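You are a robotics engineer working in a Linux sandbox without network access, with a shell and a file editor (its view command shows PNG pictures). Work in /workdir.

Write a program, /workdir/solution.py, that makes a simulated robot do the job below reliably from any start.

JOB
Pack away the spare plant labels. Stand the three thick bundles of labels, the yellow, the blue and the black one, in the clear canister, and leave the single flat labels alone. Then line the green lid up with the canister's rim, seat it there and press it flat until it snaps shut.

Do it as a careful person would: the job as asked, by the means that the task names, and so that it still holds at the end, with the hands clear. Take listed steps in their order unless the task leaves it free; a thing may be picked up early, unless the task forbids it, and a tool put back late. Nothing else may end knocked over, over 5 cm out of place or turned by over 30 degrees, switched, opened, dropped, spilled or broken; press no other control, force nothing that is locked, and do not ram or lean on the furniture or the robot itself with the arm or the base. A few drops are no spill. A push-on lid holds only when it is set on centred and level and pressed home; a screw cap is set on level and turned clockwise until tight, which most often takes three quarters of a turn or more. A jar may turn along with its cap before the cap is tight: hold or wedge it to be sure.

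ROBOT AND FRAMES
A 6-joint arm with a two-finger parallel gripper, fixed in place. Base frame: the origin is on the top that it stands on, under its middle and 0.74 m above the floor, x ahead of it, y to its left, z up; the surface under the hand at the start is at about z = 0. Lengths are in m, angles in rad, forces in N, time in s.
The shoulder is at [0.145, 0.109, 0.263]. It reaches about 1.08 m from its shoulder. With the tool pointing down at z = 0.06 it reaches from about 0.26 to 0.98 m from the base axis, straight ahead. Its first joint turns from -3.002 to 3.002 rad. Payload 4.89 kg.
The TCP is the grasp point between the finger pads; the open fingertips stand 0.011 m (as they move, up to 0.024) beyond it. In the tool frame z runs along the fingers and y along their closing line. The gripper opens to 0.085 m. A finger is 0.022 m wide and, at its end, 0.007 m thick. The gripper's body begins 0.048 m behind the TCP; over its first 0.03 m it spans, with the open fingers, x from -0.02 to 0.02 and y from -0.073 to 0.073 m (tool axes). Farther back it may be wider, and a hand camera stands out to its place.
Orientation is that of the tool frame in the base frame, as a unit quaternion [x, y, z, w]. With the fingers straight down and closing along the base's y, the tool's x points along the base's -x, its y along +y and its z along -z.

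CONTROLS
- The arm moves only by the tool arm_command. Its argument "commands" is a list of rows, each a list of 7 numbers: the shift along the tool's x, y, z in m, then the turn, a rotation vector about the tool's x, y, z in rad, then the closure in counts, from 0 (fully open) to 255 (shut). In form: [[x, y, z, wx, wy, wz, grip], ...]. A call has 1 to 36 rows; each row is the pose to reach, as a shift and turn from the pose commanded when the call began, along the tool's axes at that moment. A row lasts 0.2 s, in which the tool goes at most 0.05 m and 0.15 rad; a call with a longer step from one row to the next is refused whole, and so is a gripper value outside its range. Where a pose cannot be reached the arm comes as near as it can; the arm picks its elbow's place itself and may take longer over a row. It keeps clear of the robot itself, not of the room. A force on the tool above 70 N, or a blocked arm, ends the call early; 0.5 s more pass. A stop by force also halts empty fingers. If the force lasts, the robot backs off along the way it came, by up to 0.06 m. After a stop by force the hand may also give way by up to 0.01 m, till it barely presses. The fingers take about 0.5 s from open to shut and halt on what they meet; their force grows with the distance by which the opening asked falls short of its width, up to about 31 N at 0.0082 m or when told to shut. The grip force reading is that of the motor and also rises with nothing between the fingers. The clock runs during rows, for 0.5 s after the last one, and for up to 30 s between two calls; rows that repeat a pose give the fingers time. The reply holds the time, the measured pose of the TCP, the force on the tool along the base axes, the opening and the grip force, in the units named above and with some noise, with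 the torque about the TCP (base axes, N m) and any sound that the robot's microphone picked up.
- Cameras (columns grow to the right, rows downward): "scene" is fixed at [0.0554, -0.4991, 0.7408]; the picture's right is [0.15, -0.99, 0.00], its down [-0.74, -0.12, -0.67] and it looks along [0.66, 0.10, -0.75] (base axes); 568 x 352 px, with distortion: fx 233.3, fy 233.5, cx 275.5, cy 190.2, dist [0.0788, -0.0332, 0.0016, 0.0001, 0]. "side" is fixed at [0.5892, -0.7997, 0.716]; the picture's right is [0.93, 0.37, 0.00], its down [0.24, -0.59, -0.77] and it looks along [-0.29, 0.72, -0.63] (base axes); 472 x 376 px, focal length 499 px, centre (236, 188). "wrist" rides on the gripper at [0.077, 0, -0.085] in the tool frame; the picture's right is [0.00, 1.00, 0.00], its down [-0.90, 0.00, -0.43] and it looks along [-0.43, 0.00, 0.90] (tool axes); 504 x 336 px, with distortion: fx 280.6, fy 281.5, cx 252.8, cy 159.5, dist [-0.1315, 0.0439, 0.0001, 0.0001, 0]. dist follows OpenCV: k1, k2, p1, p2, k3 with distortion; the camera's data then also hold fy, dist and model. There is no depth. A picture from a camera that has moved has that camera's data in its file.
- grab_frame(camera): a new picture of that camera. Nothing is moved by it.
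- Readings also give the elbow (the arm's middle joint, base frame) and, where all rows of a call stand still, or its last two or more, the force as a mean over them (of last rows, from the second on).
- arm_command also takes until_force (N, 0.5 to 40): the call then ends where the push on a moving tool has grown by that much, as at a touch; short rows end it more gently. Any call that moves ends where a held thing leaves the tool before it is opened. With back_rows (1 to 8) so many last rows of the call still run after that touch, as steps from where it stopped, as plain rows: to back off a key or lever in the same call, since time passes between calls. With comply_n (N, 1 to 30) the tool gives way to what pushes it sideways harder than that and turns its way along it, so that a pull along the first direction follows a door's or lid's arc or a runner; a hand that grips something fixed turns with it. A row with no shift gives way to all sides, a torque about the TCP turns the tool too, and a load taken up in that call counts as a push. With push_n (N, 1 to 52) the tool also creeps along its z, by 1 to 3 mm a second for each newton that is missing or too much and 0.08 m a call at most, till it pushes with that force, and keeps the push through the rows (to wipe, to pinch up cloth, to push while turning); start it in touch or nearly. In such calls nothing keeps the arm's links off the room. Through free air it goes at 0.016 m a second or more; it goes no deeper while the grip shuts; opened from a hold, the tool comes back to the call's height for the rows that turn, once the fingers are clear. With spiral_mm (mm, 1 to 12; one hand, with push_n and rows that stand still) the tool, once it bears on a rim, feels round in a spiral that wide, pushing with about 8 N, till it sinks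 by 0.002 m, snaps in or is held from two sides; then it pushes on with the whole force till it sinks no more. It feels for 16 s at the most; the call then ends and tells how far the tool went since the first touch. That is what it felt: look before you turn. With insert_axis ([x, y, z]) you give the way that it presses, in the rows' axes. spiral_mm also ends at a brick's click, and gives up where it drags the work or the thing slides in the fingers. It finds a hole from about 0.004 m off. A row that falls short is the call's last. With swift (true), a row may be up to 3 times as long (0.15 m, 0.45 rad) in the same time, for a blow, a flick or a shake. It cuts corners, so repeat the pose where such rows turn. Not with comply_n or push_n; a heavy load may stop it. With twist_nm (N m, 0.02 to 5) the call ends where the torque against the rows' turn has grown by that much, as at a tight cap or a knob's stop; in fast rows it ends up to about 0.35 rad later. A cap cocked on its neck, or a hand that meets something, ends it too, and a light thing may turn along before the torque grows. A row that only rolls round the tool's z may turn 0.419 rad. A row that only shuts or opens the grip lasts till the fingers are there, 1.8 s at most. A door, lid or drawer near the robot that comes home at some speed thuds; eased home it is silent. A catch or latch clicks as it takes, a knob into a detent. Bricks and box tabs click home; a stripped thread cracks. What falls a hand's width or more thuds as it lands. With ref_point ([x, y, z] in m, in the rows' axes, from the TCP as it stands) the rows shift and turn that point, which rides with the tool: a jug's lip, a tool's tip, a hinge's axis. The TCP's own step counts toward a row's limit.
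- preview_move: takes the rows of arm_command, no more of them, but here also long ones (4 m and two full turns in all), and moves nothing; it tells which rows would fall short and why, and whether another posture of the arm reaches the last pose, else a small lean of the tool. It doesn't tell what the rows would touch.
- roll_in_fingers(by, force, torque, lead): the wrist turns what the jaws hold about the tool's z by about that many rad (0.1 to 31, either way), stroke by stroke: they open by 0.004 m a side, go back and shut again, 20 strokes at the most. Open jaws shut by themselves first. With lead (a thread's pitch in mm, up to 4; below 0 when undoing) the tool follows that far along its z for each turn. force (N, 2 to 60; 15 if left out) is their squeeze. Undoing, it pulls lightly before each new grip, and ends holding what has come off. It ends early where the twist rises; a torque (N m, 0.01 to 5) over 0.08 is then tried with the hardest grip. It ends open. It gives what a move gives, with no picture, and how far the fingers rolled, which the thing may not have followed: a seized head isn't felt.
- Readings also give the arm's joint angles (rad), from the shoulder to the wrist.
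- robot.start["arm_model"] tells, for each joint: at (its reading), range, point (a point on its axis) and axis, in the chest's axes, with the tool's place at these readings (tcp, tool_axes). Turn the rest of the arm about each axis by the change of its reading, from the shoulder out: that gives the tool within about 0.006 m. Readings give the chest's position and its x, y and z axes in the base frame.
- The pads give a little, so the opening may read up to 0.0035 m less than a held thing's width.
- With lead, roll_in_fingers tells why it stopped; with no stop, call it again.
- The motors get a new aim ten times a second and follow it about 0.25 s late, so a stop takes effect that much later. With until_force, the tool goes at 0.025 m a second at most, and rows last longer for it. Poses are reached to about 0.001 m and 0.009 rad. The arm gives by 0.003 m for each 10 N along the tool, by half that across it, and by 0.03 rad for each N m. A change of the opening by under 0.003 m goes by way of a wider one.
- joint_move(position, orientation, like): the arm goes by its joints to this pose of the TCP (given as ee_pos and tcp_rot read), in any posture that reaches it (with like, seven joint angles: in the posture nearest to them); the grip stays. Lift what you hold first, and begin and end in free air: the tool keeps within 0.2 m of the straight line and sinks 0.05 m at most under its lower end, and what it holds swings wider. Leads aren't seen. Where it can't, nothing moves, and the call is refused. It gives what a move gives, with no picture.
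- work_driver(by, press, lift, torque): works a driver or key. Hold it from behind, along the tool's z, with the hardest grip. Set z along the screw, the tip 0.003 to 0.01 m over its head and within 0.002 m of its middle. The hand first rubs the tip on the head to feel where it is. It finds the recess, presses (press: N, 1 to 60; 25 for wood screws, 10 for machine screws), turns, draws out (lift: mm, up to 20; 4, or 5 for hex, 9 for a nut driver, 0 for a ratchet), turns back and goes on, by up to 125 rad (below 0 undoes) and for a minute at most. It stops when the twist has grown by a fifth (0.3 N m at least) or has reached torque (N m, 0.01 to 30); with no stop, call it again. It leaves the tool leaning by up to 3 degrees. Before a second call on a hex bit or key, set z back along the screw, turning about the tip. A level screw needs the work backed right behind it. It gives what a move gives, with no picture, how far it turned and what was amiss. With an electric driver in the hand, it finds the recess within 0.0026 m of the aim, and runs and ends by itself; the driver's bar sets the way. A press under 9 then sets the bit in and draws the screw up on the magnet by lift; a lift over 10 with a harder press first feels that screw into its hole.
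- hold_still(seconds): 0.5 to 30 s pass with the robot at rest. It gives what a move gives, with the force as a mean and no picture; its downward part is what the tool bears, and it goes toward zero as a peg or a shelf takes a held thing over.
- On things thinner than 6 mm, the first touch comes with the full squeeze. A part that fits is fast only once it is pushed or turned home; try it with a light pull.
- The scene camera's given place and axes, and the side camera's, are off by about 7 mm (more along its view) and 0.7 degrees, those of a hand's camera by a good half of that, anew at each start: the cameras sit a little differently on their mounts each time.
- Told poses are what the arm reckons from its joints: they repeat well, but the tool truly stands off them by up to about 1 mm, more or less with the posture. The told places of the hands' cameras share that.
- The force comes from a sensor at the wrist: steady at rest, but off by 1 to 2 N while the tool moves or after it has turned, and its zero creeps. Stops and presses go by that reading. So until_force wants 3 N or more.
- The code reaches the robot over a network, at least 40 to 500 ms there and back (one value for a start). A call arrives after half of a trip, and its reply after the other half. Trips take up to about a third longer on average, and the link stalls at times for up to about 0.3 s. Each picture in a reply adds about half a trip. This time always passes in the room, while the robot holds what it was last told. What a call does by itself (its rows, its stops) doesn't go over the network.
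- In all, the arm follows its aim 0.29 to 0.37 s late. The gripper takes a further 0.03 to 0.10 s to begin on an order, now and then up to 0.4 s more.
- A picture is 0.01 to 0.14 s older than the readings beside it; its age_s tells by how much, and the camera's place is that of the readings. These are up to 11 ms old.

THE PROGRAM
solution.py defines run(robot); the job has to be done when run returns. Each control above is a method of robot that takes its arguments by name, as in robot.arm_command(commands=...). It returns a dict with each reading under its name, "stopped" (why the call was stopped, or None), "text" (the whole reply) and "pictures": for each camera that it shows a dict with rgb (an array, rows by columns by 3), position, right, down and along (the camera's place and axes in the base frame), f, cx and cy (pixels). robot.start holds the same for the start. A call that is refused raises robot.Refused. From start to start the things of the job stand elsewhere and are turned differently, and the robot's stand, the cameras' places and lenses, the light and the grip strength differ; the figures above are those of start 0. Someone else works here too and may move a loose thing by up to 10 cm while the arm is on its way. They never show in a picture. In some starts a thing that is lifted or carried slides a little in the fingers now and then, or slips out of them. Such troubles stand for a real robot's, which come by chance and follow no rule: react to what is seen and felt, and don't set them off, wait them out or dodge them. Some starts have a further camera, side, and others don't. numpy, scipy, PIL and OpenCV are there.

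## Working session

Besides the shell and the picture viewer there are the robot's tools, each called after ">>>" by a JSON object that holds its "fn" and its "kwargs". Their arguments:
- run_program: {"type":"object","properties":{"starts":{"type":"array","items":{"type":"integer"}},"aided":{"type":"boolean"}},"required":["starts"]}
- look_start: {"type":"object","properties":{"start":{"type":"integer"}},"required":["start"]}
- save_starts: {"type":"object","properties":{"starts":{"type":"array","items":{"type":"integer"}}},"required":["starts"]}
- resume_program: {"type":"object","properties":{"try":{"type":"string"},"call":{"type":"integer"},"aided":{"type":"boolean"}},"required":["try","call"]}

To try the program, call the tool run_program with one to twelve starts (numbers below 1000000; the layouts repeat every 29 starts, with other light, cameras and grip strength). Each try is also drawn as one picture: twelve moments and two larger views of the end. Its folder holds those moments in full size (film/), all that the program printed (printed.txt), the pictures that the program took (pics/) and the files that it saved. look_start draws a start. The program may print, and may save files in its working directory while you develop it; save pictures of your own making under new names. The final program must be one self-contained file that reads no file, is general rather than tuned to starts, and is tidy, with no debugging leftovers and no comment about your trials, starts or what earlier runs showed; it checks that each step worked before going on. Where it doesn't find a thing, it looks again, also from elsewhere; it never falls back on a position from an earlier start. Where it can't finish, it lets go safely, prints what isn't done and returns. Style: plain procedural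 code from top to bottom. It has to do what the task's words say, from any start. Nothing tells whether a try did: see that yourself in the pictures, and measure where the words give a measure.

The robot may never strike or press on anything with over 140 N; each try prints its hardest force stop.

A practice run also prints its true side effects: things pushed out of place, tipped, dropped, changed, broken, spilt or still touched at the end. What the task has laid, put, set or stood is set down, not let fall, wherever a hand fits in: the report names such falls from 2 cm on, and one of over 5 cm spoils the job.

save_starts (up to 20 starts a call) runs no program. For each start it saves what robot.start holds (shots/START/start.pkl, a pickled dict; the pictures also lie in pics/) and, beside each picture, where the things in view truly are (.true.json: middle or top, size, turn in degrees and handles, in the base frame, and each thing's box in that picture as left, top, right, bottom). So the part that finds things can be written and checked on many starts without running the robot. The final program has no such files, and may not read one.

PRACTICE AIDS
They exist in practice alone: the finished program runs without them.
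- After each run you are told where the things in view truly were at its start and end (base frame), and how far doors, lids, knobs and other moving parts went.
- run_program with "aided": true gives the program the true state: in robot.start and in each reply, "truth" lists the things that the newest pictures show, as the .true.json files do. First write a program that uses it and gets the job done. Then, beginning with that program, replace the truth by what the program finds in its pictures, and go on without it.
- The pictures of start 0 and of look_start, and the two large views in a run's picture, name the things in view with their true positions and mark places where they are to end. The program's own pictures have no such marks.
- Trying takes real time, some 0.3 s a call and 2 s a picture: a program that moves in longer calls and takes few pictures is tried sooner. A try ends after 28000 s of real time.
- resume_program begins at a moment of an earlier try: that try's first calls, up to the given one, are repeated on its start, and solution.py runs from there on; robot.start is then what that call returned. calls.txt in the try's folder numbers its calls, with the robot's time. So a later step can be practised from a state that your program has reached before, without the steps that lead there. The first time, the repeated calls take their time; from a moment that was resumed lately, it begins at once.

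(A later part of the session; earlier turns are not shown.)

```bash
cd /workdir; cat src/c_cam.py src/d_fit.py src/e_find.py
```

```text
# ---------------------------------------------------------------- wrist camera

def hand_parts(opening):
    """Corner sets of convex parts, in the tool frame, that cover the hand."""
    tip, half = TIP - 0.011 * (opening / FULL_OPENING) ** 4, opening / 2
    parts = [box_corners([-0.0375, -0.0375, -0.24], [0.0375, 0.0375, -0.075]),
             box_corners([-0.02, -0.045, -0.08], [0.02, 0.045, -0.048]),
             box_corners([-0.057, -0.025, -0.115], [0.1, 0.025, -0.075])]
    for side in ([1, 1, 1], [1, -1, 1]):
        pad = box_corners([-0.011, half, tip - 0.038], [0.011, half + 0.007, tip])
        back = box_corners([-0.009, half, tip - 0.038], [0.009, half + 0.013, tip - 0.007])
        link = np.vstack([box_corners([-0.0135, half + 0.004, tip - 0.042], [0.0135, half + 0.018, tip - 0.032]),
                          box_corners([-0.0135, 0.01, tip - 0.085], [0.0135, half + 0.038, tip - 0.055])])
        parts += [pad * side, back * side, link * side]
    return parts


def make_view(picture, tool, opening):
    view = SimpleNamespace(
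        rgb=cv2.GaussianBlur(picture["rgb"].astype(np.float32), (0, 0), 0.7), tool=tool,
        place=np.array(picture["position"], float), dist=np.array(picture.get("dist", np.zeros(5)), float),
        axes=np.column_stack([picture["right"], picture["down"], picture["along"]]),
        focal=np.array([picture["f"], picture.get("fy", picture["f"])]),
        centre=np.array([picture["cx"], picture["cy"]]))
    view.free = np.ones(view.rgb.shape[:2], np.uint8)
    for part in hand_parts(opening)[3:]:
        paint(view.free, view, placed(part, tool))
    view.free = cv2.erode(view.free, np.ones((13, 13), np.uint8), borderValue=1)
    return view


def look():
    command(S.robot.arm_command, commands=[[0.0] * 6 + [S.grip]])
    picture = S.robot.grab_frame(camera="wrist")["pictures"]["wrist"]
    return make_view(picture, tool_pose(), S.reply["grip_width"])


def camera(view, mount=None):
    """Place and axes of the camera, corrected for how it sits on its mount."""
    mount = S.mount if mount is None else mount
    return view.place + view.axes @ mount[:3], view.axes @ turn(mount[3:])


def project(view, points):
    """Pixels of points; those far outside the lens's field are put off the picture."""
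    place, axes = camera(view)
    local = (points - place) @ axes
    depth = np.maximum(local[..., 2], 1e-4)
    x, y = local[..., 0] / depth, local[..., 1] / depth
    k1, k2, p1, p2, k3 = view.dist
    r2 = np.minimum(x * x + y * y, 2.0)
    gain = 1 + r2 * (k1 + r2 * (k2 + r2 * k3))
    bent = np.stack([x * gain + 2 * p1 * x * y + p2 * (r2 + 2 * x * x),
                     y * gain + 2 * p2 * x * y + p1 * (r2 + 2 * y * y)], -1)
    return np.clip(bent * view.focal + view.centre, -5000, 5000)


def sample(image, pixels, nearest=False):
    flat = pixels.reshape(-1, 2).astype(np.float32)
    padded = np.vstack([flat, np.zeros((256 - len(flat) % 256, 2), np.float32)]).reshape(-1, 256, 2)
    values = cv2.remap(image, padded, None, cv2.INTER_NEAREST if nearest else cv2.INTER_LINEAR)
    return values.reshape(-1, *image.shape[2:])[:len(flat)].reshape(pixels.shape[:-1] + image.shape[2:])


def visible(view, pixels):
    height, width = view.free.shape
    inside = (pixels > 2).all(-1) & (pixels < [width - 3, height - 3]).all(-1)
    return inside & (sample(view.free, pixels, nearest=True) > 0)


def paint(mask, view, corners):
    """Blank out the picture of a convex thing."""
    return cv2.fillConvexPoly(mask, cv2.convexHull(np.rint(project(view, corners)).astype(np.int32)), 0)


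def without(view, corners):
    """The view, less what a convex thing covers."""
    return SimpleNamespace(**{**vars(view), "free": paint(view.free.copy(), view, corners)})


def without_shade(view):
    """The view with every pixel equally bright, so that only edges between colours are left."""
    return SimpleNamespace(**{**vars(view), "rgb": 150 * (view.rgb + 10) / (view.rgb.mean(-1, keepdims=True) + 10)})


def plane_grid(cell, z=0.0, low=GRID_LOW, high=GRID_HIGH):
    x, y = np.meshgrid(np.arange(low[0], high[0], cell), np.arange(low[1], high[1], cell), indexing="ij")
    return np.stack([x, y, np.full_like(x, z)], -1)


def table_matches(views):
    """Pairs of sight lines, in their cameras' axes, that meet the same spot of the table."""
    grid, maps, matches = plane_grid(0.002), [], []
    for view in views:
        pixels = project(view, grid)
        grey = np.log(sample(view.rgb, pixels).sum(-1) + 30)
        detail = cv2.GaussianBlur(grey, (0, 0), 1.0) - cv2.GaussianBlur(grey, (0, 0), 5.0)
        seen = cv2.erode(visible(view, pixels).astype(np.uint8), np.ones((25, 25), np.uint8))
        maps.append(((128 + 120 * np.tanh(detail * 8)).astype(np.uint8), seen))
    flow = dict(winSize=(19, 19), maxLevel=2)
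    for i, (first, seen_first) in enumerate(maps):
        for j, (second, seen_second) in enumerate(maps[:i]):
            a = cv2.goodFeaturesToTrack(first, 150, 0.03, 8, mask=seen_first & seen_second, blockSize=9)
            if a is None:
                continue
            b, found, _ = cv2.calcOpticalFlowPyrLK(first, second, a, None, **flow)
            again = cv2.calcOpticalFlowPyrLK(second, first, b, None, **flow)[0]
            good = (found[:, 0] > 0) & (np.linalg.norm(again - a, axis=-1)[:, 0] < 0.3)
            good &= np.linalg.norm(b - a, axis=-1)[:, 0] < 14
            pair = []
            for view, cells in ((views[i], a), (views[j], b)):
                place, axes = camera(view)
                spots = grid[0, 0] + 0.002 * np.c_[cells[good, 0, ::-1], np.zeros(good.sum())]
                pair.append((view, (spots - place) @ axes))
            matches.append(pair)
    return matches


def calibrate(views):
    """Find how the camera sits on its mount: all views must agree on the table's pattern."""
    def spots(view, rays, mount):
        place, axes = camera(view, mount)
        rays = rays @ axes.T
        return place[:2] - rays[:, :2] * place[2] / rays[:, 2:]

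    def misfit(mount):
        gaps = [(spots(*a, mount) - spots(*b, mount)).ravel() for a, b in matches]
        return np.concatenate(gaps + [mount * np.repeat([0.15, 0.1], 3)]) * 1000

    for scales in ((4.0, 1.5), (0.7,)):
        matches = table_matches(views)
        for scale in scales:
            S.mount = least_squares(misfit, S.mount, loss="cauchy", f_scale=scale, x_scale=0.003).x


# ---------------------------------------------------------------- fitting shapes to edges

def ring(length, width, corner, z):
    """A rectangle with round corners."""
    points = []
    for k, signs in enumerate(([1, 1, 0], [-1, 1, 0], [-1, -1, 0], [1, -1, 0])):
        middle = (np.array([length, width, 0]) / 2 - corner) * signs + z * UP
        angles = (k + np.linspace(0, 1, 6 if corner else 1)) * np.pi / 2
        points += [middle + corner * heading(angle) for angle in angles]
    return points


BUNDLE_SHAPE = np.array([ring(0.023, 0.0285, 0, -0.069), ring(0.023, 0.0285, 0, 0.0675)])
BUNDLE_TOP = BUNDLE_SHAPE[[1, 1]]
CANISTER_SHAPE = np.array([ring(0.107, 0.0968, 0.023, -0.092), ring(0.1225, 0.11, 0.023, 0.09)])
LID_SHAPE = np.array([ring(0.1328, 0.1208, 0.0285, -0.0135), ring(0.129, 0.1165, 0.0265, 0.0125)])
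SHAPES = {"canister": CANISTER_SHAPE, "lid": LID_SHAPE, **dict.fromkeys(BUNDLES, BUNDLE_SHAPE)}

# How far a thing is likely to be off: one row for each way in which it may shift or turn.
ON_TABLE = np.diag([0.02, 0.02, 0, 0, 0, 0.5])[[0, 1, 5]]
RESTING = np.diag([0.02, 0.02, 0.002, 0.04, 0.04, 0.5])
NEAR = (8.0, 4.0, 2.0, 1.0)       # blurs, in pixels, for things close to the camera and for others
FAR = (3.0, 1.5, 0.8)


def edge_points(view, shape, pose, spacing=4.0):
    """Points on the outline of a shape and round the end that faces the camera, with their tangents."""
    corners, n = placed(shape, pose), shape.shape[1]
    place, axes = camera(view)
    local = (corners - place) @ axes
    if local[:, 2].min() < 0.02:
        return np.zeros((0, 3)), np.zeros((0, 3))
    flat = (local[:, :2] / local[:, 2:] * view.focal).astype(np.float32)
    loops = [cv2.convexHull(flat, returnPoints=False).ravel()]
    height = (place - pose[0]) @ pose[1][:, 2]
    if abs(height) > 1.5 * shape[-1, 0, 2]:
        loops.append(np.arange(n) + (len(corners) - n) * (height > 0))
    pairs = {tuple(sorted(pair)) for loop in loops for pair in zip(loop, np.roll(loop, 1))}
    points, tangents = [], []
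    for i, j in pairs:
        count = int(min(np.linalg.norm(flat[j] - flat[i]) / spacing + 0.7, 150))
        points.append(corners[i] + np.outer((np.arange(count) + 0.5) / max(count, 1), corners[j] - corners[i]))
        tangents.append(np.tile(corners[j] - corners[i], (count, 1)))
    return np.vstack(points), np.vstack(tangents)


def edge_profiles(view, shape, pose, offsets):
    """Edge strength across the expected edges, and how far each moves (px) as the thing shifts and turns."""
    points, tangents = edge_points(view, shape, pose)
    pixels = project(view, points)
    keep = visible(view, pixels)
    points, tangents, pixels = points[keep], tangents[keep], pixels[keep]
    slopes = np.stack([project(view, points + 1e-4 * axis) - pixels for axis in np.eye(3)], -1) / 1e-4
    along = np.einsum("kij,kj->ki", slopes, tangents)
    along /= np.linalg.norm(along, axis=1, keepdims=True) + 1e-9
    normals = along[:, ::-1] * [1, -1]
    shift = np.einsum("ki,kij->kj", normals, slopes)
    across = pixels[:, None] + offsets[:, None] * normals[:, None]
    colours = np.log(sum(sample(view.rgb, across + k * along[:, None]) for k in (-1.2, 0, 1.2)) / 3 + 25)
    change = np.linalg.norm(np.gradient(colours, offsets, axis=1), axis=-1)
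    crest = ndimage.maximum_filter1d(change, 7, axis=1)
    strength = (change / (crest + 1e-6)) ** 8 * crest ** 2 / (crest ** 2 + 0.04 ** 2) * visible(view, across)
    return strength, np.hstack([shift, np.cross(points - pose[0], shift)])


def fit(shape, pose, views, freedom, blurs=FAR):
    """Move a shape onto the edges in the views. Returns the pose and the share of its edges that they bear out."""
    total = np.zeros(len(freedom))
    for blur in blurs:
        offsets = np.arange(-3 * blur - 2, 3 * blur + 2.01, 0.5)
        found = [edge_profiles(view, shape, pose, offsets) for view in views]
        strength, J = np.vstack([f[0] for f in found]), np.vstack([f[1] for f in found]) @ freedom.T
        if len(J) < 12:
            return pose, 0.0
        step = np.zeros(len(freedom))
        for _ in range(12):
            votes = strength * np.exp(-0.5 * ((offsets - (J @ step)[:, None]) / blur) ** 2)
            weight = 0.3 / (votes.sum(1) + 0.5) / blur ** 2
            step = np.linalg.solve(J.T @ (J * (weight * votes.sum(1))[:, None]) + np.eye(len(step)),
                                   J.T @ (weight * (votes @ offsets)) - total)
        total += step
        change = step @ freedom
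        pose = pose[0] + change[:3], turn(change[3:]) @ pose[1]
    return pose, votes.max(1).mean()


def edge_directions(view):
    """A picture of the edges, each as a unit vector at twice its angle, so that its sign drops out."""
    down, right = np.gradient(np.log(view.rgb + 25), axis=(0, 1))
    doubled = ((right + 1j * down) ** 2).sum(-1)
    doubled *= view.free / (np.abs(doubled) + 0.03 ** 2)
    return cv2.GaussianBlur(np.dstack([doubled.real, doubled.imag]).astype(np.float32), (0, 0), 1.0)


def scan(shape, middle, views, reach=0.06):
    """The few upright poses near middle whose outlines lie best along edges."""
    views = [view for view in views if visible(view, project(view, placed(shape, (middle, np.eye(3))))).mean() > 0.3]
    edges = [edge_directions(view) for view in views]
    shifts, found = plane_grid(0.005, 0, (-reach, -reach), (reach, reach)).reshape(-1, 1, 3), []
    for yaw in np.arange(0, np.pi, np.pi / 16):
        score = np.zeros(len(shifts))
        for view, image in zip(views, edges):
            points, tangents = edge_points(view, shape, (middle, turn(UP * yaw)), 10.0)
            along = (project(view, points + 0.01 * tangents) - project(view, points)) @ [1, 1j]
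            normal = -np.exp(2j * np.angle(along))
            score += (sample(image, project(view, points + shifts)) @ [1, -1j] @ normal).real
        found.append((score.max(), (middle + shifts[score.argmax(), 0], turn(UP * yaw))))
    return [pose for _, pose in sorted(found, key=lambda item: -item[0])[:4]]


# ---------------------------------------------------------------- finding things

# Colours as multiples of the table's: of faces turned up, and of the bundles' sides.
TINTS = {"yellow": [1.16, 1.55, 1.5], "blue": [0.47, 0.84, 2.45], "black": [0.47, 0.68, 1.42],
         "lid": [0.75, 1.58, 1.93], "canister": [0.77, 0.87, 1.2]}
SIDE_TINTS = {"yellow": [0.78, 0.86, 0.56], "blue": [0.47, 0.58, 1.15], "black": [0.44, 0.45, 0.62]}


def gaps(points, name, pose=None):
    """How far the points are from a thing, taken as a box with round upright corners."""
    (p, R), size = pose or S.things[name], SIZES[name]
    corner = 0.2 * size[:2].min()
    beyond = np.abs((points - p) @ R) - size / 2 + [corner, corner, 0]
    return np.maximum(np.linalg.norm(np.maximum(beyond[..., :2], 0), axis=-1) - corner, beyond[..., 2])


def in_canister(name, pose=None):
    pose = pose or S.things.get(name)
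    return name in BUNDLES and pose and "canister" in S.last and gaps(pose[0], "canister", S.last["canister"]) < 0


def note(name, pose):
    """Take down a thing's pose. What stands in the canister has moved along with it."""
    if name == "canister" and name in S.last:
        if pose[1][:, 0] @ S.last[name][1][:, 0] < 0:
            pose = pose[0], pose[1] * [-1, -1, 1]
        for other in filter(in_canister, BUNDLES):
            note(other, out_of(pose, within(S.last[name], S.things[other])))
    S.things[name] = S.last[name] = pose


def table_colour(views):
    colours = np.vstack([view.rgb[view.free > 0][::11] for view in views])
    hue, saturation, value = cv2.cvtColor(colours[None] / 255, cv2.COLOR_RGB2HSV)[0].T
    return np.median(colours[(hue > 15) & (hue < 42) & (saturation > 0.5) & (value > 0.3)], axis=0)


def likeness(colours, tint, shade=0.3, cast=0.14):
    gap = np.log((colours + 8) / (np.minimum(S.wood * np.float32(tint), 255) + 8))
    light = gap.mean(-1)
    return np.exp(-0.5 * ((light / shade) ** 2 + ((gap - light[..., None]) ** 2).sum(-1) / cast ** 2))


def plane_map(views, grid, measure):
    """The mean, over the views, of a measure of what they show at the grid's points."""
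    total, count = 0.0, 1.0
    for view in views:
        pixels = project(view, grid)
        seen = visible(view, pixels)
        total, count = total + measure(sample(view.rgb, pixels)) * seen, count + seen
    return total / count


def patch(length, width, yaw=0.0):
    """A filter, in grid cells, that averages over a turned rectangle."""
    cells = plane_grid(CELL, 0, (-0.096, -0.096), (0.098, 0.098)) @ turn(UP * yaw)
    inside = (np.abs(cells[..., 0]) < length / 2) & (np.abs(cells[..., 1]) < width / 2)
    return inside / inside.sum()


def peaks(scores, grid, count):
    """The best places in a stack of score maps, each with the index of its map."""
    best = np.max(scores, axis=0)
    i, j = np.nonzero((best == ndimage.maximum_filter(best, 15)) & (best > 0))
    return [(grid[i[k], j[k]], np.argmax([score[i[k], j[k]] for score in scores]))
            for k in np.argsort(-best[i, j])[:count]]


def colour_match(name, pose, views):
    """Near 1 if the views show the thing's colour on whichever of its faces is turned up."""
    k = np.argmax(np.abs(pose[1][2]))
    points = box_corners(-0.25 * SIZES[name], 0.25 * SIZES[name])
    points[:, k] = np.sign(pose[1][2, k]) * (SIZES[name][k] / 2 - 0.001)
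    found = []
    for view in views:
        pixels = project(view, placed(points, pose))
        found += list(likeness(sample(view.rgb, pixels)[visible(view, pixels)], TINTS[name], 0.4, 0.2))
    match = min(1.0, 2 * sum(found) / (len(found) + 1))
    return 0.75 + 0.25 * match if name == "canister" else match


def rate(name, pose, freedom, views, blurs=FAR):
    """Fit a guess at a thing's pose. Returns the pose and how sure it is.

    Of a bundle in the canister only the top can be relied on to show."""
    edges = list(map(without_shade, views)) if name == "lid" else views
    pose, support = fit(BUNDLE_TOP if in_canister(name, pose) else SHAPES[name], pose, edges, freedom, blurs)
    return pose, support * colour_match(name, pose, views)


def canister_guesses(views):
    """Poses whose outline fits, round each place where the table shows through a tint."""
    grid = plane_grid(CELL, 0.7 * CANISTER[2])
    tint = plane_map(views, grid, lambda colours: likeness(colours, TINTS["canister"], 0.3, 0.1))
    return [(pose, ON_TABLE) for p, _ in peaks([cv2.filter2D(tint, -1, patch(0.1, 0.1))], grid, 3)
            for pose in scan(CANISTER_SHAPE, at_height(p, CANISTER[2] / 2), views)]


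def lid_guesses(views):
    """Poses at the greenest place on the table, and at the height of the canister's rim."""
    guesses = []
    for z, freedom in ((LID[2] / 2, ON_TABLE), (CANISTER[2], RESTING)):
        grid = plane_grid(CELL, z + LID[2] / 2)
        green = plane_map(views, grid, lambda colours: likeness(colours, TINTS["lid"]))
        guesses += [(pose, freedom) for p, _ in peaks([cv2.filter2D(green, -1, patch(0.12, 0.12))], grid, 1)
                    for pose in scan(LID_SHAPE, at_height(p, z), views, 0.03)]
    return guesses


def bundle_guesses(name, views):
    """Poses at small patches of its colour as high as a standing bundle, and at strips on the table."""
    def shows(tint, z, *tolerances):
        return plane_map(views, plane_grid(CELL, z), lambda colours: likeness(colours, tint, *tolerances))

    grid, yaws = plane_grid(CELL), np.arange(0, np.pi, np.pi / 16)
    tops = cv2.filter2D(shows(TINTS[name], BUNDLE[2]), -1, patch(0.02, 0.02) - patch(0.06, 0.06))
    tops *= 0.2 + shows(SIDE_TINTS[name], 0.6 * BUNDLE[2], 0.4, 0.25)
    guesses = [((at_height(p, BUNDLE[2] / 2), turn(UP * yaw)), ON_TABLE)
               for p, _ in peaks([tops], grid, 4) for yaw in yaws[::4]]
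    low = shows(TINTS[name], BUNDLE[0])
    strips = [cv2.filter2D(low, -1, patch(0.13, 0.022, yaw) - patch(0.18, 0.06, yaw)) for yaw in yaws]
    for p, k in peaks(strips, grid, 4):
        for down in (0, 1):
            R = turn(UP * yaws[k]) @ turn([0, np.pi / 2, 0]) @ turn(UP * down * np.pi / 2)
            guesses.append(((at_height(p, BUNDLE[down] / 2), R), RESTING))
    return guesses


def could_be(point, views):
    """Whether a place is on the table, off the robot's stand and shown by more than one view."""
    shown = sum(visible(view, project(view, point[None]))[0] for view in views)
    return shown > 1 and np.hypot(*point[:2]) > 0.2 and map_value(S.table, point[None])[0] > 0


def is_lookalike(name, pose, sure):
    """Whether the first views showed the same there, while the thing itself was elsewhere."""
    if name not in S.first or np.linalg.norm(pose[0] - S.first[name][0]) < 0.03:
        return False
    return rate(name, pose, 0.1 * ON_TABLE, S.first_views)[1] > sure - 0.2


def search(name, views):
    """Look for a thing anywhere in the views, and note its pose. Returns whether it was found."""
    if name in BUNDLES:
        guesses = bundle_guesses(name, views)
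    else:
        guesses = lid_guesses(views) if name == "lid" else canister_guesses(views)
    rated = [rate(name, pose, freedom, views) for pose, freedom in guesses if could_be(pose[0], views)]
    for pose, sure in sorted(rated, key=lambda item: -item[1]):
        if sure > (0.62 if name in BUNDLES else 0.52) and not is_lookalike(name, pose, sure):
            note(name, pose)
            return True
    return False


def confirm(name, views):
    """Refine a thing's pose with new views, or forget it if it isn't there. Returns whether it is."""
    pose, sure = rate(name, S.things.pop(name), ON_TABLE, views, (5.0, *FAR))
    found = sure > (0.55 if name in BUNDLES else 0.42)
    if found:
        note(name, pose)
    return found
```

```bash
cd /workdir; cat src/f_room.py src/g_look.py src/h_bundles.py
```

```text
# ---------------------------------------------------------------- the table and the room on it

def surfaces(colours):
    """Which colours are those of wood, of the grey floor, and of dark or blue things that lie low."""
    red, green, blue = np.moveaxis(colours / S.wood * [1.0, 0.67, 0.32], -1, 0)
    warmth, hue = (red - blue) / (red + 0.02), (green - blue) / np.maximum(red - blue, 0.01)
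    glare = (colours[..., 0] > 248) & (colours[..., 2] < 235)
    wood = (warmth > 0.25) & (hue > 0.25) & (hue < 0.7) & (red > 0.55) | glare
    floor = (np.abs(warmth - 0.05) < 0.2) & (np.abs(green - red) < 0.12) & (red > 0.4) & (red < 1.0)
    dark = (np.maximum(red, green) < 0.43) & (green < 1.3 * red + 0.03)
    return wood, floor, dark | (blue > 1.3 * red) & (blue > green)


def map_value(image, points):
    """What a map of the table holds under the points."""
    return sample(image.astype(np.float32), (points[..., 1::-1] - GRID_LOW[::-1]) / CELL, nearest=True)


def carve_heights(views):
    """How high things may stand: up to where the views show the table or the floor through a place."""
    heights, solid = 0.0, True
    for z in np.arange(0.015, 0.26, 0.025):
        grid, seen, through = plane_grid(2 * CELL, z), 0, 0
        for view in views:
            pixels, place = project(view, grid), camera(view)[0]
            wood, floor, low = surfaces(sample(view.rgb, pixels))
            floor &= map_value(S.table, place + (grid - place) * place[2] / (place[2] - z)) == 0
            shown = visible(view, pixels)
            seen, through = seen + shown, through + (shown & (wood | floor | low & (z > 0.07)))
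        solid = ndimage.binary_dilation(solid & (seen > 0)) & (through < 0.3 * seen - 0.3)
        heights = np.maximum(heights, solid * (z + 0.015))
    return np.kron(ndimage.grey_opening(heights, 2), np.ones((2, 2)))[:S.table.shape[0], :S.table.shape[1]]


def map_table(views):
    """The table's outline, its edges with their outward directions, and its bare places."""
    grid = plane_grid(CELL)
    wood = plane_map(views, grid, lambda colours: surfaces(colours)[0])
    outline = cv2.convexHull(np.argwhere(ndimage.binary_opening(wood > 0.5, iterations=5)).astype(np.int32))
    S.table = cv2.fillConvexPoly(np.zeros(wood.shape, np.uint8), outline[..., ::-1].copy(), 1)
    corners = [grid[i, j] for i, j in cv2.approxPolyDP(outline, 2.5, True)[:, 0]]
    S.edges = [(a, np.cross(unit(b - a), UP)) for a, b in zip(corners, np.roll(corners, -1, 0))
               if np.linalg.norm(b - a) > 0.3]
    S.bare = wood > 0.4


def map_clutter(views):
    """The height of all that is no part of the job."""
    grid, known = plane_grid(CELL), np.zeros(S.table.shape, bool)
    for name, (p, _) in S.things.items():
        known |= gaps(grid + p[2] * UP, name) < 0.012
    S.bare |= known
    heights = carve_heights(views) * ~known * (np.linalg.norm(grid, axis=-1) > 0.22)
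    tall = ndimage.binary_opening(heights > 0.095, np.ones((5, 5)))
    S.heights = np.where(ndimage.binary_dilation(tall, np.ones((15, 15))), 0.25, np.minimum(heights, 0.07))
    S.wide_heights = ndimage.maximum_filter(S.heights * S.table, 15)


def effort(poses, opening, ignore=(), load=()):
    """0 if the arm takes up these poses with ease and, with hand and load, is clear of everything.

    Some 8 or more if it would hit something; infinite if it cannot get there."""
    qs = [posture(*pose) for pose in poses]
    cost = strain(qs)
    if cost == np.inf:
        return cost
    cloud = np.vstack([(part[:, None] * share + part * (1 - share)).reshape(-1, 3)
                       for part in [*hand_parts(opening), *load] for share in (0.2, 0.4)])
    hand, arm = np.vstack([placed(cloud, pose) for pose in poses]), np.vstack([arm_spine(q) for q in qs])
    depth = (map_value(S.heights, hand) - hand[:, 2]) * map_value(S.table, hand)
    cost += min(6.0, 100 * np.mean(depth > 0)) + 60 * np.clip(depth.max(), 0, 0.05)
    clearances = [(arm[:, 2] - 0.045 - map_value(S.wide_heights, arm)).min(),
                  0.008 + hand[map_value(S.table, hand) > 0, 2].min(initial=1.0)]
    clearances += [gaps(hand, name).min() for name in S.things if name not in ignore]
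    clearances += [gaps(arm, name).min() - 0.05 for name in S.things]
    return cost + 1000 * max(0.0, 0.008 - min(clearances))


def free_spots(near):
    """Bare places near a point, well within the table and the arm's reach and away from the job's things."""
    grid = plane_grid(CELL)
    room = ndimage.distance_transform_edt(S.bare & (S.heights < 0.02)) * CELL
    allowed = (ndimage.distance_transform_edt(S.table) * CELL > 0.1) & (room > 0.03)
    allowed &= np.abs(np.linalg.norm(grid, axis=-1) - 0.56) < 0.2
    for name, (p, _) in S.things.items():
        allowed &= gaps(grid + p[2] * UP, name) > 0.085
    score = 2 + 4 * np.minimum(room, 0.07) - np.linalg.norm(grid - at_height(near, 0), axis=-1)
    return [p for p, _ in peaks([score * allowed], grid, 5)]


# ---------------------------------------------------------------- looking about

def look_past_load():
    view = look()
    return without(view, placed(1.15 * SHAPES[S.held], out_of(view.tool, S.hold))) if S.held else view


def eye_pose(eye, yaw):
    R = pointing_down(yaw)
    return eye - R @ CAMERA_IN_TOOL, R


def look_from(pose):
    travel(*pose)
    return look_past_load()


def survey():
    """Views of the whole table, from two sweeps round the base."""
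    sweeps = [(np.linspace(-1.6, 0.85, 7), np.pi / 2), (np.linspace(1.55, -1.3, 7), -np.pi / 2)]
    return [look_from(eye_pose(0.55 * heading(angle) + 0.6 * UP, angle + across))
            for angles, across in sweeps for angle in angles]


def look_round(point, height=0.5):
    """Views of a point from three sides, or as near to them as the arm gets."""
    views = []
    for side in bearing(point) + np.array([-2.0, 0.0, 2.0]):
        for yaw in side + np.array([0.0, 0.5, -0.5, 1.0, -1.0]):
            eye = point - 0.3 * height * heading(yaw)
            pose = eye_pose(np.clip(np.hypot(*eye[:2]), 0.36, 0.74) * heading(bearing(eye)) + height * UP, yaw)
            if strain([posture(*over(*pose))]) < np.inf:
                views.append(look_from(pose))
                break
    return views


def review(views):
    """Check each thing that the views should show, and search them for all that is missing."""
    for name in SIZES:
        if name in S.things and could_be(S.things[name][0], views):
            confirm(name, views)
        if name not in S.things and name != S.held:
            search(name, views)


def locate(name):
    """A thing's pose. If it isn't known, look round its last place, then over the whole table."""
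    if name not in S.things and name in S.last:
        review(look_round(S.last[name][0]))
    if name not in S.things:
        review(survey())
    if name not in S.things:
        raise Trouble(f"{title(name)} is not to be seen")
    return S.things[name]


def take_stock():
    """Survey the table, find out how the camera sits, and find the things of the job."""
    views = survey()
    S.wood = table_colour(views)
    calibrate(views)
    map_table(views)
    for name in ("canister", "lid"):
        search(name, views)
    middle = (locate("canister")[0] + locate("lid")[0]) / 2
    views += look_round(middle, 0.385)
    calibrate(views)
    map_table(views)
    for name in ("canister", "lid", *BUNDLES):
        search(name, views)
    map_clutter(views)
    S.first_views, S.first = views, dict(S.things)


def measure_hold(view, swing_axis, swings, spread):
    """Find how the held thing lies in the hand: it may have slid, or swung about one of the tool's axes."""
    pad = np.array([0.0, 0.0, TIP - 0.01])
    freedom = np.diag(spread) @ np.kron(np.eye(2), view.tool[1].T)
    guesses = [(pad + Q @ (S.hold[0] - pad), Q @ S.hold[1]) for Q in map(turn, np.outer(swings, swing_axis))]
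    fits = [fit(SHAPES[S.held], out_of(view.tool, guess), [view], freedom, NEAR) for guess in guesses]
    pose, support = max(fits, key=lambda item: item[1])
    if support > 0.5:
        S.hold = within(view.tool, pose)


# ---------------------------------------------------------------- the bundles

OPENING = 0.046                   # of the jaws round a bundle
TOP_GRIP = 0.025                  # the most of a standing bundle's top that they can cover in the canister
FLOOR_Z = 0.004                   # the canister's floor
HALF_ROW = 0.0465                 # the bundles stand in a row across it, this far each way


def is_standing(pose):
    return abs(pose[1][2, 2]) > 0.9


def grasps(pose):
    """Tool poses that take a bundle, each with a price for the work that it leaves to do.

    Only a straight hold across the wide side of its top fits into the canister."""
    middle, axes = pose
    for k, sign in ((0, 1), (0, -1), (1, 1), (1, -1)):
        across = sign * axes[:, k]
        if abs(across[2]) > 0.6:
            continue
        down = unit(across * across[2] - UP)
        if is_standing(pose):
            head = axes[:, 2] * np.sign(axes[2, 2])
            ways = [(0, TOP_GRIP, 3 - 3 * k), (0, 0.014, 4.5 - 3 * k), (0.45, 0.028, 4), (-0.45, 0.028, 4)]
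        else:
            head = np.cross(down, across)
            ways = [(0.7, 0.06, 6), (0.35, 0.065, 6.5), (0, 0.069, 7), (0.7, 0.02, 8), (0, 0.02, 9), (0, 0.118, 9)]
        for lean, depth, price in ways:
            along, tips = turn(lean * across) @ down, middle + head * (BUNDLE[2] / 2 - depth)
            if not is_standing(pose):
                tips[2] = max(tips[2] - 0.009, 0.004) + FINGER / 2 * np.sin(lean)
            yield (tips - TIP * along, np.column_stack([np.cross(across, along), across, along])), price


def best_grasp(name, pose):
    """The cost of the best way to take a bundle that has this pose, and the tool's pose for it."""
    options = []
    for grasp, price in grasps(pose):
        way = [shifted(grasp, [0, 0, -back]) for back in (0.0, 0.03, 0.07, 0.14)]
        cost = price + effort(way + [over(*way[-1])], OPENING, [name])
        if cost < np.inf:
            options.append((cost + 0.1 * abs(posture(*grasp)[5]), grasp))
    return min(options, key=first, default=(np.inf, None))


def pick_bundle(name):
    """Take a bundle, checking its place twice on the way down."""
    before = S.things[name]
    cost, grasp = best_grasp(name, before)
    if cost > 22:
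        raise Trouble(f"there is no room to take the {name} bundle")
    set_grip(OPENING)
    travel(*shifted(grasp, [0, 0, -0.14]))
    for back in (0.055, 0.0):
        if not confirm(name, [look()]):
            raise Trouble(f"the {name} bundle is not where it was")
        aim = out_of(S.things[name], within(before, grasp))
        move(shifted(aim, [0, 0, -back]), step=0.015)
    take(name, 0.021, 0.035)


def fits_canister():
    return abs(S.hold[1][1, 1]) > 0.95 and abs(S.hold[1][2, 2]) > 0.99


def carry(p, R):
    """Take the held bundle to a pose slowly, and no higher than what is in the way asks."""
    route = [forward(q)[:2] for q in waypoints(p, R, 0.12)]
    load = [placed(box_corners(-BUNDLE / 2 - 0.015, BUNDLE / 2 + 0.015), S.hold)]
    z = max(tool_pose()[0][2] + 0.03, p[2])
    while z < TRAVEL_Z and effort([(at_height(place, z), axes) for place, axes in route], 0.05, load=load) > 1:
        z += 0.025
    move(*[(at_height(place, z), axes) for place, axes in route], (p, R))


def stand_on_table():
    """Set the held bundle down where it is easy to take again: upright if the hold allows it, else flat."""
    name, (offset, axes), options = S.held, S.hold, []
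    spots = free_spots(tool_pose()[0])
    for size, up in zip(np.tile(BUNDLE, 2), np.vstack([axes.T, -axes.T])):
        if abs(up[1]) > 0.5 or up[2] > 0.2:
            continue
        for spot, yaw in product(spots, np.arange(0, 2 * np.pi, np.pi / 4)):
            R = turn_onto(pointing_down(yaw) @ up, UP) @ pointing_down(yaw)
            pose = at_height(spot, size / 2) - R @ offset, R
            cost = effort([pose, shifted(pose, [0, 0, -0.05]), over(*pose)], OPENING)
            if cost < np.inf:
                options.append((cost + 0.4 * np.abs(posture(*pose) - joints()).sum() + 2 * (size < 0.1), pose))
    options = [(cost + best_grasp(name, out_of(pose, S.hold))[0], pose) for cost, pose in sorted(options, key=first)[:20]]
    if not options:
        raise Trouble("there is no free spot on the table")
    p, R = min(options, key=first)[1]
    carry(p + 0.03 * UP, R)
    move((p - 0.008 * UP, R), step=0.003, until_force=5)
    release(OPENING)
    move(shifted(tool_pose(), [0, 0, -0.05]), step=0.015)
    S.things.pop(name)


def row_frame():
    """The canister's foot, with x across its narrow way."""
    p, R = S.things["canister"]
    return at_height(p, FLOOR_Z), R @ turn(UP * np.pi / 2)


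def next_slot():
    """Where along the row the next bundle goes, and how much room it has to spare there."""
    taken = sorted(within(row_frame(), S.things[name])[0][0] for name in BUNDLES if in_canister(name))
    ends = np.r_[-HALF_ROW, np.add.outer(taken, [-BUNDLE[0] / 2, BUNDLE[0] / 2]).ravel(), HALF_ROW]
    low, high = max(ends.reshape(-1, 2), key=lambda pair: pair[1] - pair[0])
    spare = high - low - BUNDLE[0]
    return low + BUNDLE[0] / 2 + min(0.004, spare / 2), spare


def put_in_canister():
    """Lower the held bundle into the next place of the row until it stands, and let go."""
    def hand(x, z, yaw):
        p, R = out_of(row_frame(), (np.array([x, 0, z]), pointing_down(yaw)))
        return p - R @ (S.hold[0] * [1, 0, 1]) + BUNDLE[2] / 2 * UP, R

    def turning(yaw):
        qs = [posture(*hand(next_slot()[0], z, yaw)) for z in (0.0, CANISTER[2] + 0.05)]
        return strain(qs) + 0.1 * abs(qs[1][5] - joints()[5]) if strain(qs) < np.inf else np.inf

    name, before, yaw = S.held, S.things["canister"][0], min((0, np.pi), key=turning)
    carry(*hand(next_slot()[0], CANISTER[2] + 0.05, yaw))
    if not confirm("canister", [look_past_load()]) or np.linalg.norm(S.things["canister"][0] - before) > 0.008:
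        S.things.pop("canister", None)
        raise Trouble("the canister is not where it was")
    slot, spare = next_slot()
    entry = slot + np.clip(spare / 2 - 0.004, 0, 0.004) + 0.002
    move(hand(entry, CANISTER[2] + 0.03, yaw))
    if move(hand(entry, 0.06, yaw), hand(slot, 0.035, yaw), step=0.01, until_force=8):
        raise Trouble("the bundle met something in the canister")
    move(hand(slot, -0.004, yaw), step=0.003, until_force=5)
    release(0.037)
    S.things[name] = at_height(S.things[name][0], FLOOR_Z + BUNDLE[2] / 2), row_frame()[1]
    move((at_height(tool_pose()[0], 0.3), tool_pose()[1]), step=0.02)
    view = look()
    for other in ("canister", *filter(in_canister, BUNDLES)):
        confirm(other, [view])


def pack(name):
    """One step towards standing a bundle in the canister. Returns whether it stands there."""
    locate("canister")
    if S.held and fits_canister():
        put_in_canister()
    elif S.held:
        stand_on_table()
    elif is_standing(locate(name)) and in_canister(name):
        return True
    else:
        pick_bundle(name)
    return False
```

```bash
cd /workdir; cat src/i_lid.py src/j_run.py dev/dbg.py dev/mk.sh dev/sum.py
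```

```text
# ---------------------------------------------------------------- the lid
#
# The lid is wider than the jaws, so it is slid out over the table's edge and pinched from the side.
# Seated, it stands out too little to be carried there in such a hold. It is therefore first laid on
# the canister short of its place, lined up sideways, and then taken by its very edge and lifted home.
# S.side says from where the hand works: through which pair of walls, which way and at what slant.

LEVEL = np.array([[0.0, 0.0, 1.0], [1.0, 0.0, 0.0], [0.0, 1.0, 0.0]])   # fingers along x, camera to the left
INSET = 0.024                     # how far the lid's middle stays inside the table's edge
DEEP, SHALLOW = 0.014, 0.0035     # how far the fingertips reach over the lid in the two holds
SHORT = 0.021                     # how far short of its place it is laid
SKIRT = 0.0033                    # the thickness of its skirt
SEATED = -0.004                   # its middle above the rim when it is seated


def facing(pose, way):
    """The lid's or canister's pose, turned so that x points in through the working side, along the way."""
    R = pose[1] @ S.side.quarter
    return pose[0], R if R[:, 0] @ way > 0 else R * [-1, -1, 1]


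def note_lid(lid):
    note("lid", (lid[0], lid[1] @ S.side.quarter.T))


def halves(size):
    return np.abs(size @ S.side.quarter)[:2] / 2


def rim_frame():
    p, R = facing(S.things["canister"], S.side.way)
    return at_height(p, CANISTER[2]), R


def pinch(lid, depth, sideways=0.0):
    """The tool's pose with the leading corners of the fingertips this far over the lid's working side."""
    slant = S.side.slant
    tips = np.array([depth - halves(LID)[0] - FINGER / 2 * abs(np.sin(slant)), sideways, 0])
    return out_of(lid, (tips - TIP * heading(slant), turn(UP * slant) @ LEVEL))


def side_cost():
    """How hard it is for the level hand to work at the canister from the working side."""
    p, R = rim_frame()
    poses = [pinch((p, R @ turn([0, -0.11, 0])), 0.006), pinch(shifted((p, R), [-SHORT - 0.03, 0, 0]), 0)]
    return effort(poses + [over(*poses[1])], 0.036, SIZES) + 2 * abs(S.side.slant)


def choose_side():
    options = []
    for angle in np.arange(4) * np.pi / 2:
        for slant in np.radians(np.arange(-30, 31, 5)):
            way = S.things["canister"][1] @ heading(angle)
            S.side = SimpleNamespace(quarter=turn(UP * angle), way=way, slant=slant)
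            options.append((side_cost(), S.side))
    cost, S.side = min(options, key=first)
    if cost > 10:
        raise Trouble("there is no room to work beside the canister")


def edge_hold(lid, margin):
    """The cost of a hold on a lid that lies out over the table's edge, and that hold."""
    point, out = max(S.edges, key=lambda edge: (lid[0] - edge[0]) @ edge[1])
    for sideways in (0.0, 0.01, -0.01, 0.02, -0.02):
        hold = pinch(lid, DEEP, sideways)
        corners = placed(np.vstack(hand_parts(0.038)), hold)
        if ((corners[corners[:, 2] < 0.004] - point) @ out).min() > margin:
            poses = [hold, shifted(hold, [0, 0, -0.04])]
            return effort(poses + [over(*poses[1])], 0.036, ["lid"]) + 30 * abs(sideways), hold
    return np.inf, None


def edge_places():
    """Poses to which the lid could be slid, each with its cost and the outward direction of its edge."""
    here = S.things["lid"][0]
    for point, out in S.edges:
        for shift in np.arange(-0.2, 0.21, 0.04):
            middle = at_height(here + ((point - here) @ out - INSET) * out + shift * np.cross(out, UP), LID[2] / 2)
            swept = np.linspace(here, middle, 20)[:, None] + box_corners(-0.35 * LID, 0.35 * LID)
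            litter = np.mean((map_value(S.table, swept) > 0) & (map_value(S.bare, swept) == 0))
            length = np.linalg.norm(middle - here)
            for angle in np.radians(np.arange(-20, 61, 8)) if length < 0.6 else ():
                lid = middle, turn(UP * (bearing(-out) + angle - S.side.slant))
                yield edge_hold(lid, 0.011)[0] + 20 * litter + 6 * length + 0.5 * abs(angle), lid, out


def slide_lid():
    """Press two fingertips on the lid, turn it and draw it out over the edge, ending with both on the table."""
    cost, goal, out = min(edge_places(), key=first, default=(np.inf, None, None))
    if cost == np.inf:
        raise Trouble("the lid cannot be brought to an edge within reach")
    start = facing(S.things["lid"], goal[1][:, 0])
    swing = wrap(bearing(goal[1][:, 0]) - bearing(start[1][:, 0]))
    options = []
    for yaw in bearing(out) + np.array([0, np.pi]):
        poses = [(at_height(p, 0.04), pointing_down(angle))
                 for p, angle in ((start[0], yaw - swing), (start[0], yaw), (goal[0], yaw))]
        options.append((effort([over(*poses[0]), *poses, over(*poses[2])], 0.07, ["lid"]), poses))
    (p0, R0), (_, R1), (p1, _) = min(options, key=first)[1]
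    set_grip(0.07)
    travel(at_height(p0, 0.2), R0)
    if not confirm("lid", [look()]) or np.linalg.norm(S.things["lid"][0] - start[0]) > 0.006:
        raise Trouble("the lid is not where it was")
    move((at_height(p0, 0.06), R0))
    if not move((at_height(p0, 0.03), R0), step=0.004, until_force=5):
        raise Trouble("the fingertips did not meet the lid")
    z = tool_pose()[0][2]
    move((at_height(p0, z), R1), (at_height(p1, z), R1), step=0.01, push_n=8)
    note_lid(goal)
    move((at_height(p1, 0.08), R1), (at_height(p1, 0.2) - 0.03 * R1[:, 0], R1))
    if not confirm("lid", [look()]):
        raise Trouble("the lid did not follow the fingers")


def fetch_lid():
    """Take the lid from the side if it lies far enough out over the table's edge, or else slide it there."""
    p, R = S.things["lid"]
    way = (R @ S.side.quarter)[:, 0]
    cost, S.perch = min((edge_hold(facing((p, R), sign * way), 0.006) for sign in (1, -1)), key=first)
    if cost > 5:
        return slide_lid()
    set_grip(0.038)
    travel(*shifted(S.perch, [0, 0, -0.04]))
    if not see_lid_edge_on(look()) or np.linalg.norm(S.things["lid"][0] - p) > 0.007:
        S.things.pop("lid", None)
        raise Trouble("the lid is not where it was")
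    S.things["lid"] = p, R
    move(S.perch, step=0.006)
    take("lid", 0.024, 0.031)


def see_lid_edge_on(view, pitches=(0.0,)):
    """Measure the lid with the level hand in front of it. Returns whether it is seen."""
    p, R = S.things.pop("lid")
    freedom = np.diag([0.004, 0.004, 0.003, 0.05, 0.05, 0.03])
    fits = [fit(LID_SHAPE, (p + 0.05 * pitch * UP, turn(-pitch * view.tool[1][:, 0]) @ R), [view], freedom, NEAR)
            for pitch in pitches]
    pose, support = max(fits, key=lambda item: item[1])
    if support > 0.5:
        note("lid", pose)
    return support > 0.5


def put_lid_back():
    """Return the held lid to the table's edge."""
    p, R = S.perch
    travel(p + 0.05 * UP, R)
    move(S.perch, step=0.005)
    release(0.04)
    move(shifted(S.perch, [0, 0, -0.04]), step=0.01)
    S.things.pop("lid")


def lay_lid():
    """Lay the held lid on the canister, short of its place.

    It is rolled to hook its left skirt over the wall, drawn to the right until that bears, and levelled."""
    rim = rim_frame()
    travel(*pinch(shifted(rim, [-SHORT - 0.03, 0, 0.09]), DEEP))
    view = look()
    measure_hold(view, [1, 0, 0], [0, 0.1, 0.2, 0.3], [0.003, 0.003, 0.003, 0.1, 0.03, 0.03])
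    view = without(view, placed(1.1 * LID_SHAPE, out_of(view.tool, S.hold)))
    pose, support = fit(CANISTER_SHAPE, S.things["canister"], [view], 0.2 * ON_TABLE)
    S.debug = support, pose
    if support < 0.3 or np.linalg.norm(pose[0] - S.things["canister"][0]) > 0.008:
        put_lid_back()
        S.things.pop("canister")
        raise Trouble("the canister is not where it was")
    held, hand = facing(S.hold, UP), turn(UP * S.side.slant) @ LEVEL
    hand = hand @ turn_onto(held[1][:, 1], hand[1])
    hook = shifted(held, [0.03, halves(LID)[1] - SKIRT, -LID[2] / 2])[0]
    poses = []
    for gap, z, roll in ((0.006, 0.03, 0.12), (0.006, -0.009, 0.12), (-0.002, -0.009, 0.12),
                         (-0.002, -0.009, 0.0), (0.0012, -0.01, 0.0)):
        R = turn([-roll, 0, 0]) @ hand
        poses.append(out_of(rim, (np.array([0.03 - SHORT, halves(CANISTER)[1] + gap, z]) - R @ hook, R)))
    move(poses[0], step=0.015)
    move(*poses[1:], (at_height(poses[-1][0], CANISTER[2] - 0.0045), poses[-1][1]), step=0.003)
    release(0.037)
    note_lid(shifted(rim, [-SHORT, 0, SEATED - 0.002]))
    move(shifted(tool_pose(), [0, 0, -0.035]), step=0.007)
    see_lid_edge_on(look())


def lid_on_rim():
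    """The lid's offset from the middle of the rim, and its roll, pitch and yaw, as seen from the working side."""
    offset, R = within(rim_frame(), facing(S.things["lid"], S.side.way))
    return offset, turn_vector(R)


def seat_lid():
    """Take the laid lid by its edge, lift its far skirt over the wall and carry it home."""
    def hand(x, z, pitch=0.0, depth=SHALLOW):
        R = turn([0, -pitch, 0])
        return pinch(out_of(rim, (np.array([x, sideways, z]) + R @ [half, 0, LID[2] / 2], R)), depth)

    rim, half, (offset, _) = rim_frame(), halves(LID)[0], lid_on_rim()
    face, sideways, low = offset[0] - half + 0.003, offset[1], SEATED - 0.002 - LID[2] / 2
    home = -halves(CANISTER)[0] - SHALLOW
    move(hand(face, low - 0.003, depth=-0.02))
    set_grip(0)
    move(hand(face, low - 0.003, depth=TIP - SHUT_TIP), hand(face, low, depth=-0.01), step=0.004)
    set_grip(0.036)
    move(hand(face, low), step=0.004)
    note_lid(shifted(rim, [face + half, sideways, SEATED - 0.002]))
    take("lid", 0.017, 0.031)
    move(hand(face, -0.0065, 0.105), hand(home + 0.002, -0.0065, 0.105), hand(home + 0.003, -0.0065),
         hand(home + 0.003, -0.012), hand(home + 0.002, -0.0175), step=0.003)
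    release(0.036)
    move(shifted(tool_pose(), [0, 0, -0.03]), step=0.007)
    see_lid_edge_on(look(), (0.0, 0.09, 0.18))


def nudge_lid():
    """Push the lid on by its near side until its far skirt drops over the wall."""
    offset, _ = lid_on_rim()
    touch = pinch(shifted(rim_frame(), [0, offset[1], -0.009]), (halves(LID) - halves(CANISTER))[0] + TIP - SHUT_TIP)
    move(shifted(touch, [0, 0, -0.03]))
    set_grip(0)
    move(touch, shifted(touch, [0, 0, -0.03]), step=0.003)
    set_grip(0.036)
    see_lid_edge_on(look(), (0.0, -0.09, -0.18))


def retake_lid():
    """Take the lid off the canister again, as deeply as it stands out on the working side."""
    offset, _ = lid_on_rim()
    hold = pinch(facing(S.things["lid"], S.side.way), np.clip(-offset[0], SHALLOW, DEEP))
    move(shifted(hold, [0, 0, -0.025]))
    set_grip(0.04)
    move(hold, step=0.004)
    take("lid", 0.017, 0.031)
    move((hold[0] + 0.04 * UP, hold[1]), step=0.005)


def press_lid():
    """Press the middle of the seated lid until it snaps."""
    p, R = S.things["canister"]
    R = pointing_down(bearing(p))
    set_grip(0)
    travel(at_height(p, 0.34), R)
    if not confirm("lid", [look()]):
        raise Trouble("the lid is not where it was")
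    p = S.things["lid"][0]
    move((at_height(p, 0.23), R))
    move((at_height(p, 0.21), R), step=0.003, until_force=5)
    p, heard = tool_pose()[0], ""
    for force in (20, 30, 40):
        command(S.robot.arm_command, commands=[[0.0] * 6 + [S.grip]] * 8, push_n=force)
        heard += S.reply["text"]
        if "snap" in heard:
            break
    move((at_height(p, 0.34), R))
    return "snap" in heard


def close():
    """One step towards the closed canister. Returns whether the lid has snapped shut."""
    locate("canister")
    if S.held:
        lay_lid()
        return False
    if locate("lid")[0][2] < 0.1:
        choose_side()
        fetch_lid()
        return False
    offset, (roll, pitch, yaw) = lid_on_rim()
    in_line = abs(offset[1]) < 0.005 and abs(roll) < 0.05 and abs(yaw) < 0.07
    flat = abs(pitch) < 0.06 and offset[2] < SEATED + 0.004
    if in_line and flat and abs(offset[0]) < 0.009:
        if press_lid():
            return True
        S.things.pop("lid")
        return False
    if not is_level(tool_pose()[1]):
        travel(*pinch(shifted(rim_frame(), [offset[0] - 0.03, 0, 0]), 0))
    if in_line and flat and offset[0] < 0:
        seat_lid()
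    elif in_line and pitch < -0.05 and offset[0] > -0.01:
        nudge_lid()
    else:
        retake_lid()
    return False


# ---------------------------------------------------------------- the job

def draw_back():
    """Rise clear of everything, an empty hand first backing off along its fingers."""
    if not S.held and tool_pose()[0][2] < LEVEL_TRAVEL_Z - 0.02:
        move(shifted(tool_pose(), [0, 0, -0.03]), step=0.01)
    move(over(*tool_pose()))


def persist(step, *arguments):
    """Repeat a step until it says that its goal is reached, drawing back after each trouble."""
    for _ in range(40):
        try:
            if step(*arguments):
                return
        except Trouble as trouble:
            print(f"{trouble}; trying again")
            try:
                draw_back()
            except Trouble as trouble:
                print(trouble)
    raise Trouble("too many tries")


def run(robot):
    S.robot, S.reply, S.grip, S.held = robot, robot.start, 0, None
    S.mount, S.things, S.last, S.first = np.zeros(6), {}, {}, {}
    load_arm_model(robot.start)
    take_stock()
    for name in BUNDLES:
        persist(pack, name)
    persist(close)


# ---- practice logging
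import pickle, traceback, time
LOG=[]; TRUTH={}
_look=look
def _nm(name): return 'bundle' if name in BUNDLES else 'label can' if name=='canister' else 'canister lid'
def look():
    command(S.robot.arm_command, commands=[[0.0] * 6 + [S.grip]])
    r=S.robot.grab_frame(camera='wrist'); pic=r['pictures']['wrist']
    import sys; tag=sys._getframe(1).f_code.co_name
    if tag=='look_past_load': tag=sys._getframe(2).f_code.co_name
    LOG.append(dict(tag=tag,pic=pic,truth=r.get('truth'),ee=S.reply['ee_pos'],rot=S.reply['tcp_rot'],grip=S.reply['grip_width'],q=S.reply['joint angles'],things=dict(S.things),held=S.held,hold=getattr(S,'hold',None),mount=S.mount.copy(),time=S.reply['time']))
    return make_view(pic,tool_pose(),S.reply['grip_width'])
def _err(name,pose):
    T=[t for t in (LOG[-1]['truth'] or []) if _nm(name) in t['name']]
    if not T or pose is None: return ''
    t=min(T,key=lambda t:np.linalg.norm(t['centre']-pose[0]))
    return 'e%s y%.1f t%d/%d'%(np.round(1000*(pose[0]-t['centre'])).astype(int),(np.degrees(bearing(pose[1][:,0]))-t['yaw']+90)%180-90,np.degrees(np.arccos(min(1,abs(pose[1][2,2])))),t['tilt'])
FULL=[]
def say(*a): FULL.append('%d %.0fs '%(len(LOG)-1,S.reply['time'])+' '.join(str(x) for x in a))
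_rate=rate; RATED=[]
def rate(name,*a,**k):
    r=_rate(name,*a,**k); RATED.append(r); return r
_search=search; _confirm=confirm
def search(name,views):
    del RATED[:]; r=_search(name,views)
    best=sorted(RATED,key=lambda x:-x[1]); rival=[x[1] for x in best if np.linalg.norm(x[0][0]-best[0][0][0])>0.03]
    say('  search',name,len(views),r,'%.2f/%.2f'%(best[0][1] if best else 0,rival[0] if rival else 0),np.round(S.things[name][0],3) if r else '',_err(name,S.things[name]) if r else ''); return r
def confirm(name,views):
    r=_confirm(name,views); say('  confirm',name,'%.2f'%RATED[-1][1],_err(name,RATED[-1][0]),'' if r else 'LOST'); return r
def _trace(n):
    f=globals()[n]
    def g(*a,**k):
        say(n,*[x for x in a if isinstance(x,(str,int))])
        try: r=f(*a,**k)
        except Trouble as e: say('  TROUBLE',e); raise
        if n=='measure_hold': say('  hold',np.round(1000*S.hold[0]),_err(S.held,out_of(tool_pose(),S.hold)))
        if n=='see_lid_edge_on' and r: say('  lid',np.round(S.things['lid'][0],4),_err('lid',S.things['lid']))
        if n=='lay_lid': say('  can from the side %.2f'%S.debug[0],_err('canister',S.debug[1]))
        if n in('lay_lid','seat_lid','nudge_lid') and 'lid' in S.things:
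            o,w=lid_on_rim(); say('  on rim',np.round(1000*o,1),np.round(np.degrees(w),1),[(t['centre'],t['yaw'],t['tilt']) for t in LOG[-1]['truth'] or [] if 'canister' in t['name']])
        if n=='choose_side': say('  side',round(np.degrees(bearing(S.side.way))),'long' if abs(S.side.quarter[0,0])>0.5 else 'short',round(np.degrees(S.side.slant)),'%.2f'%side_cost())
        if n in('press_lid','set_grip'): say('  ->',r)
        return r
    globals()[n]=g
for _n in 'choose_side take_stock pick_bundle stand_on_table put_in_canister fetch_lid slide_lid lay_lid seat_lid nudge_lid retake_lid press_lid put_lid_back measure_hold see_lid_edge_on'.split(): _trace(_n)
_print=print; SAID=[]
def print(*a):
    t=' '.join(map(str,a)); say('PRINT',t[:100])
    if SAID.count(t)<1: _print(t)
    SAID.append(t)
    if SAID.count(t)>(3 if "slipped" not in t else 9): raise RuntimeError('looping')
_run=run
def run(robot):
    try: _run(robot)
    except Exception: print(traceback.format_exc()[-250:])
    finally:
        pickle.dump(LOG,open('log.pkl','wb')); open('trace.txt','w').write('\n'.join(FULL)+'\n')
cd /workdir; cat src/*.py dev/dbg.py > solution.py; python3 -c "import ast;ast.parse(open('solution.py').read())"; cat src/*.py | wc -l
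import sys,glob,re
pat=sys.argv[2] if len(sys.argv)>2 else r'TROUBLE|LOST|False|side|on rim|hold|->|stand_on|nudge|retake|slide_lid|search \w+ [34] '
for d in sorted(glob.glob('/workdir/runs/%s_*'%sys.argv[1]),key=lambda r:int(r.split('start')[1])):
    print('==',d.split('/')[-1]); last=None
    for l in open(d+'/trace.txt'):
        l=l.rstrip()
        if re.search(pat,l) and l!=last and 'choose_side' not in l and 'measure_hold' not in l: print(re.sub(r' +',' ',l)[:170])
        last=l
```

```bash
cd /workdir; sh dev/mk.sh
```

```text
1357
```

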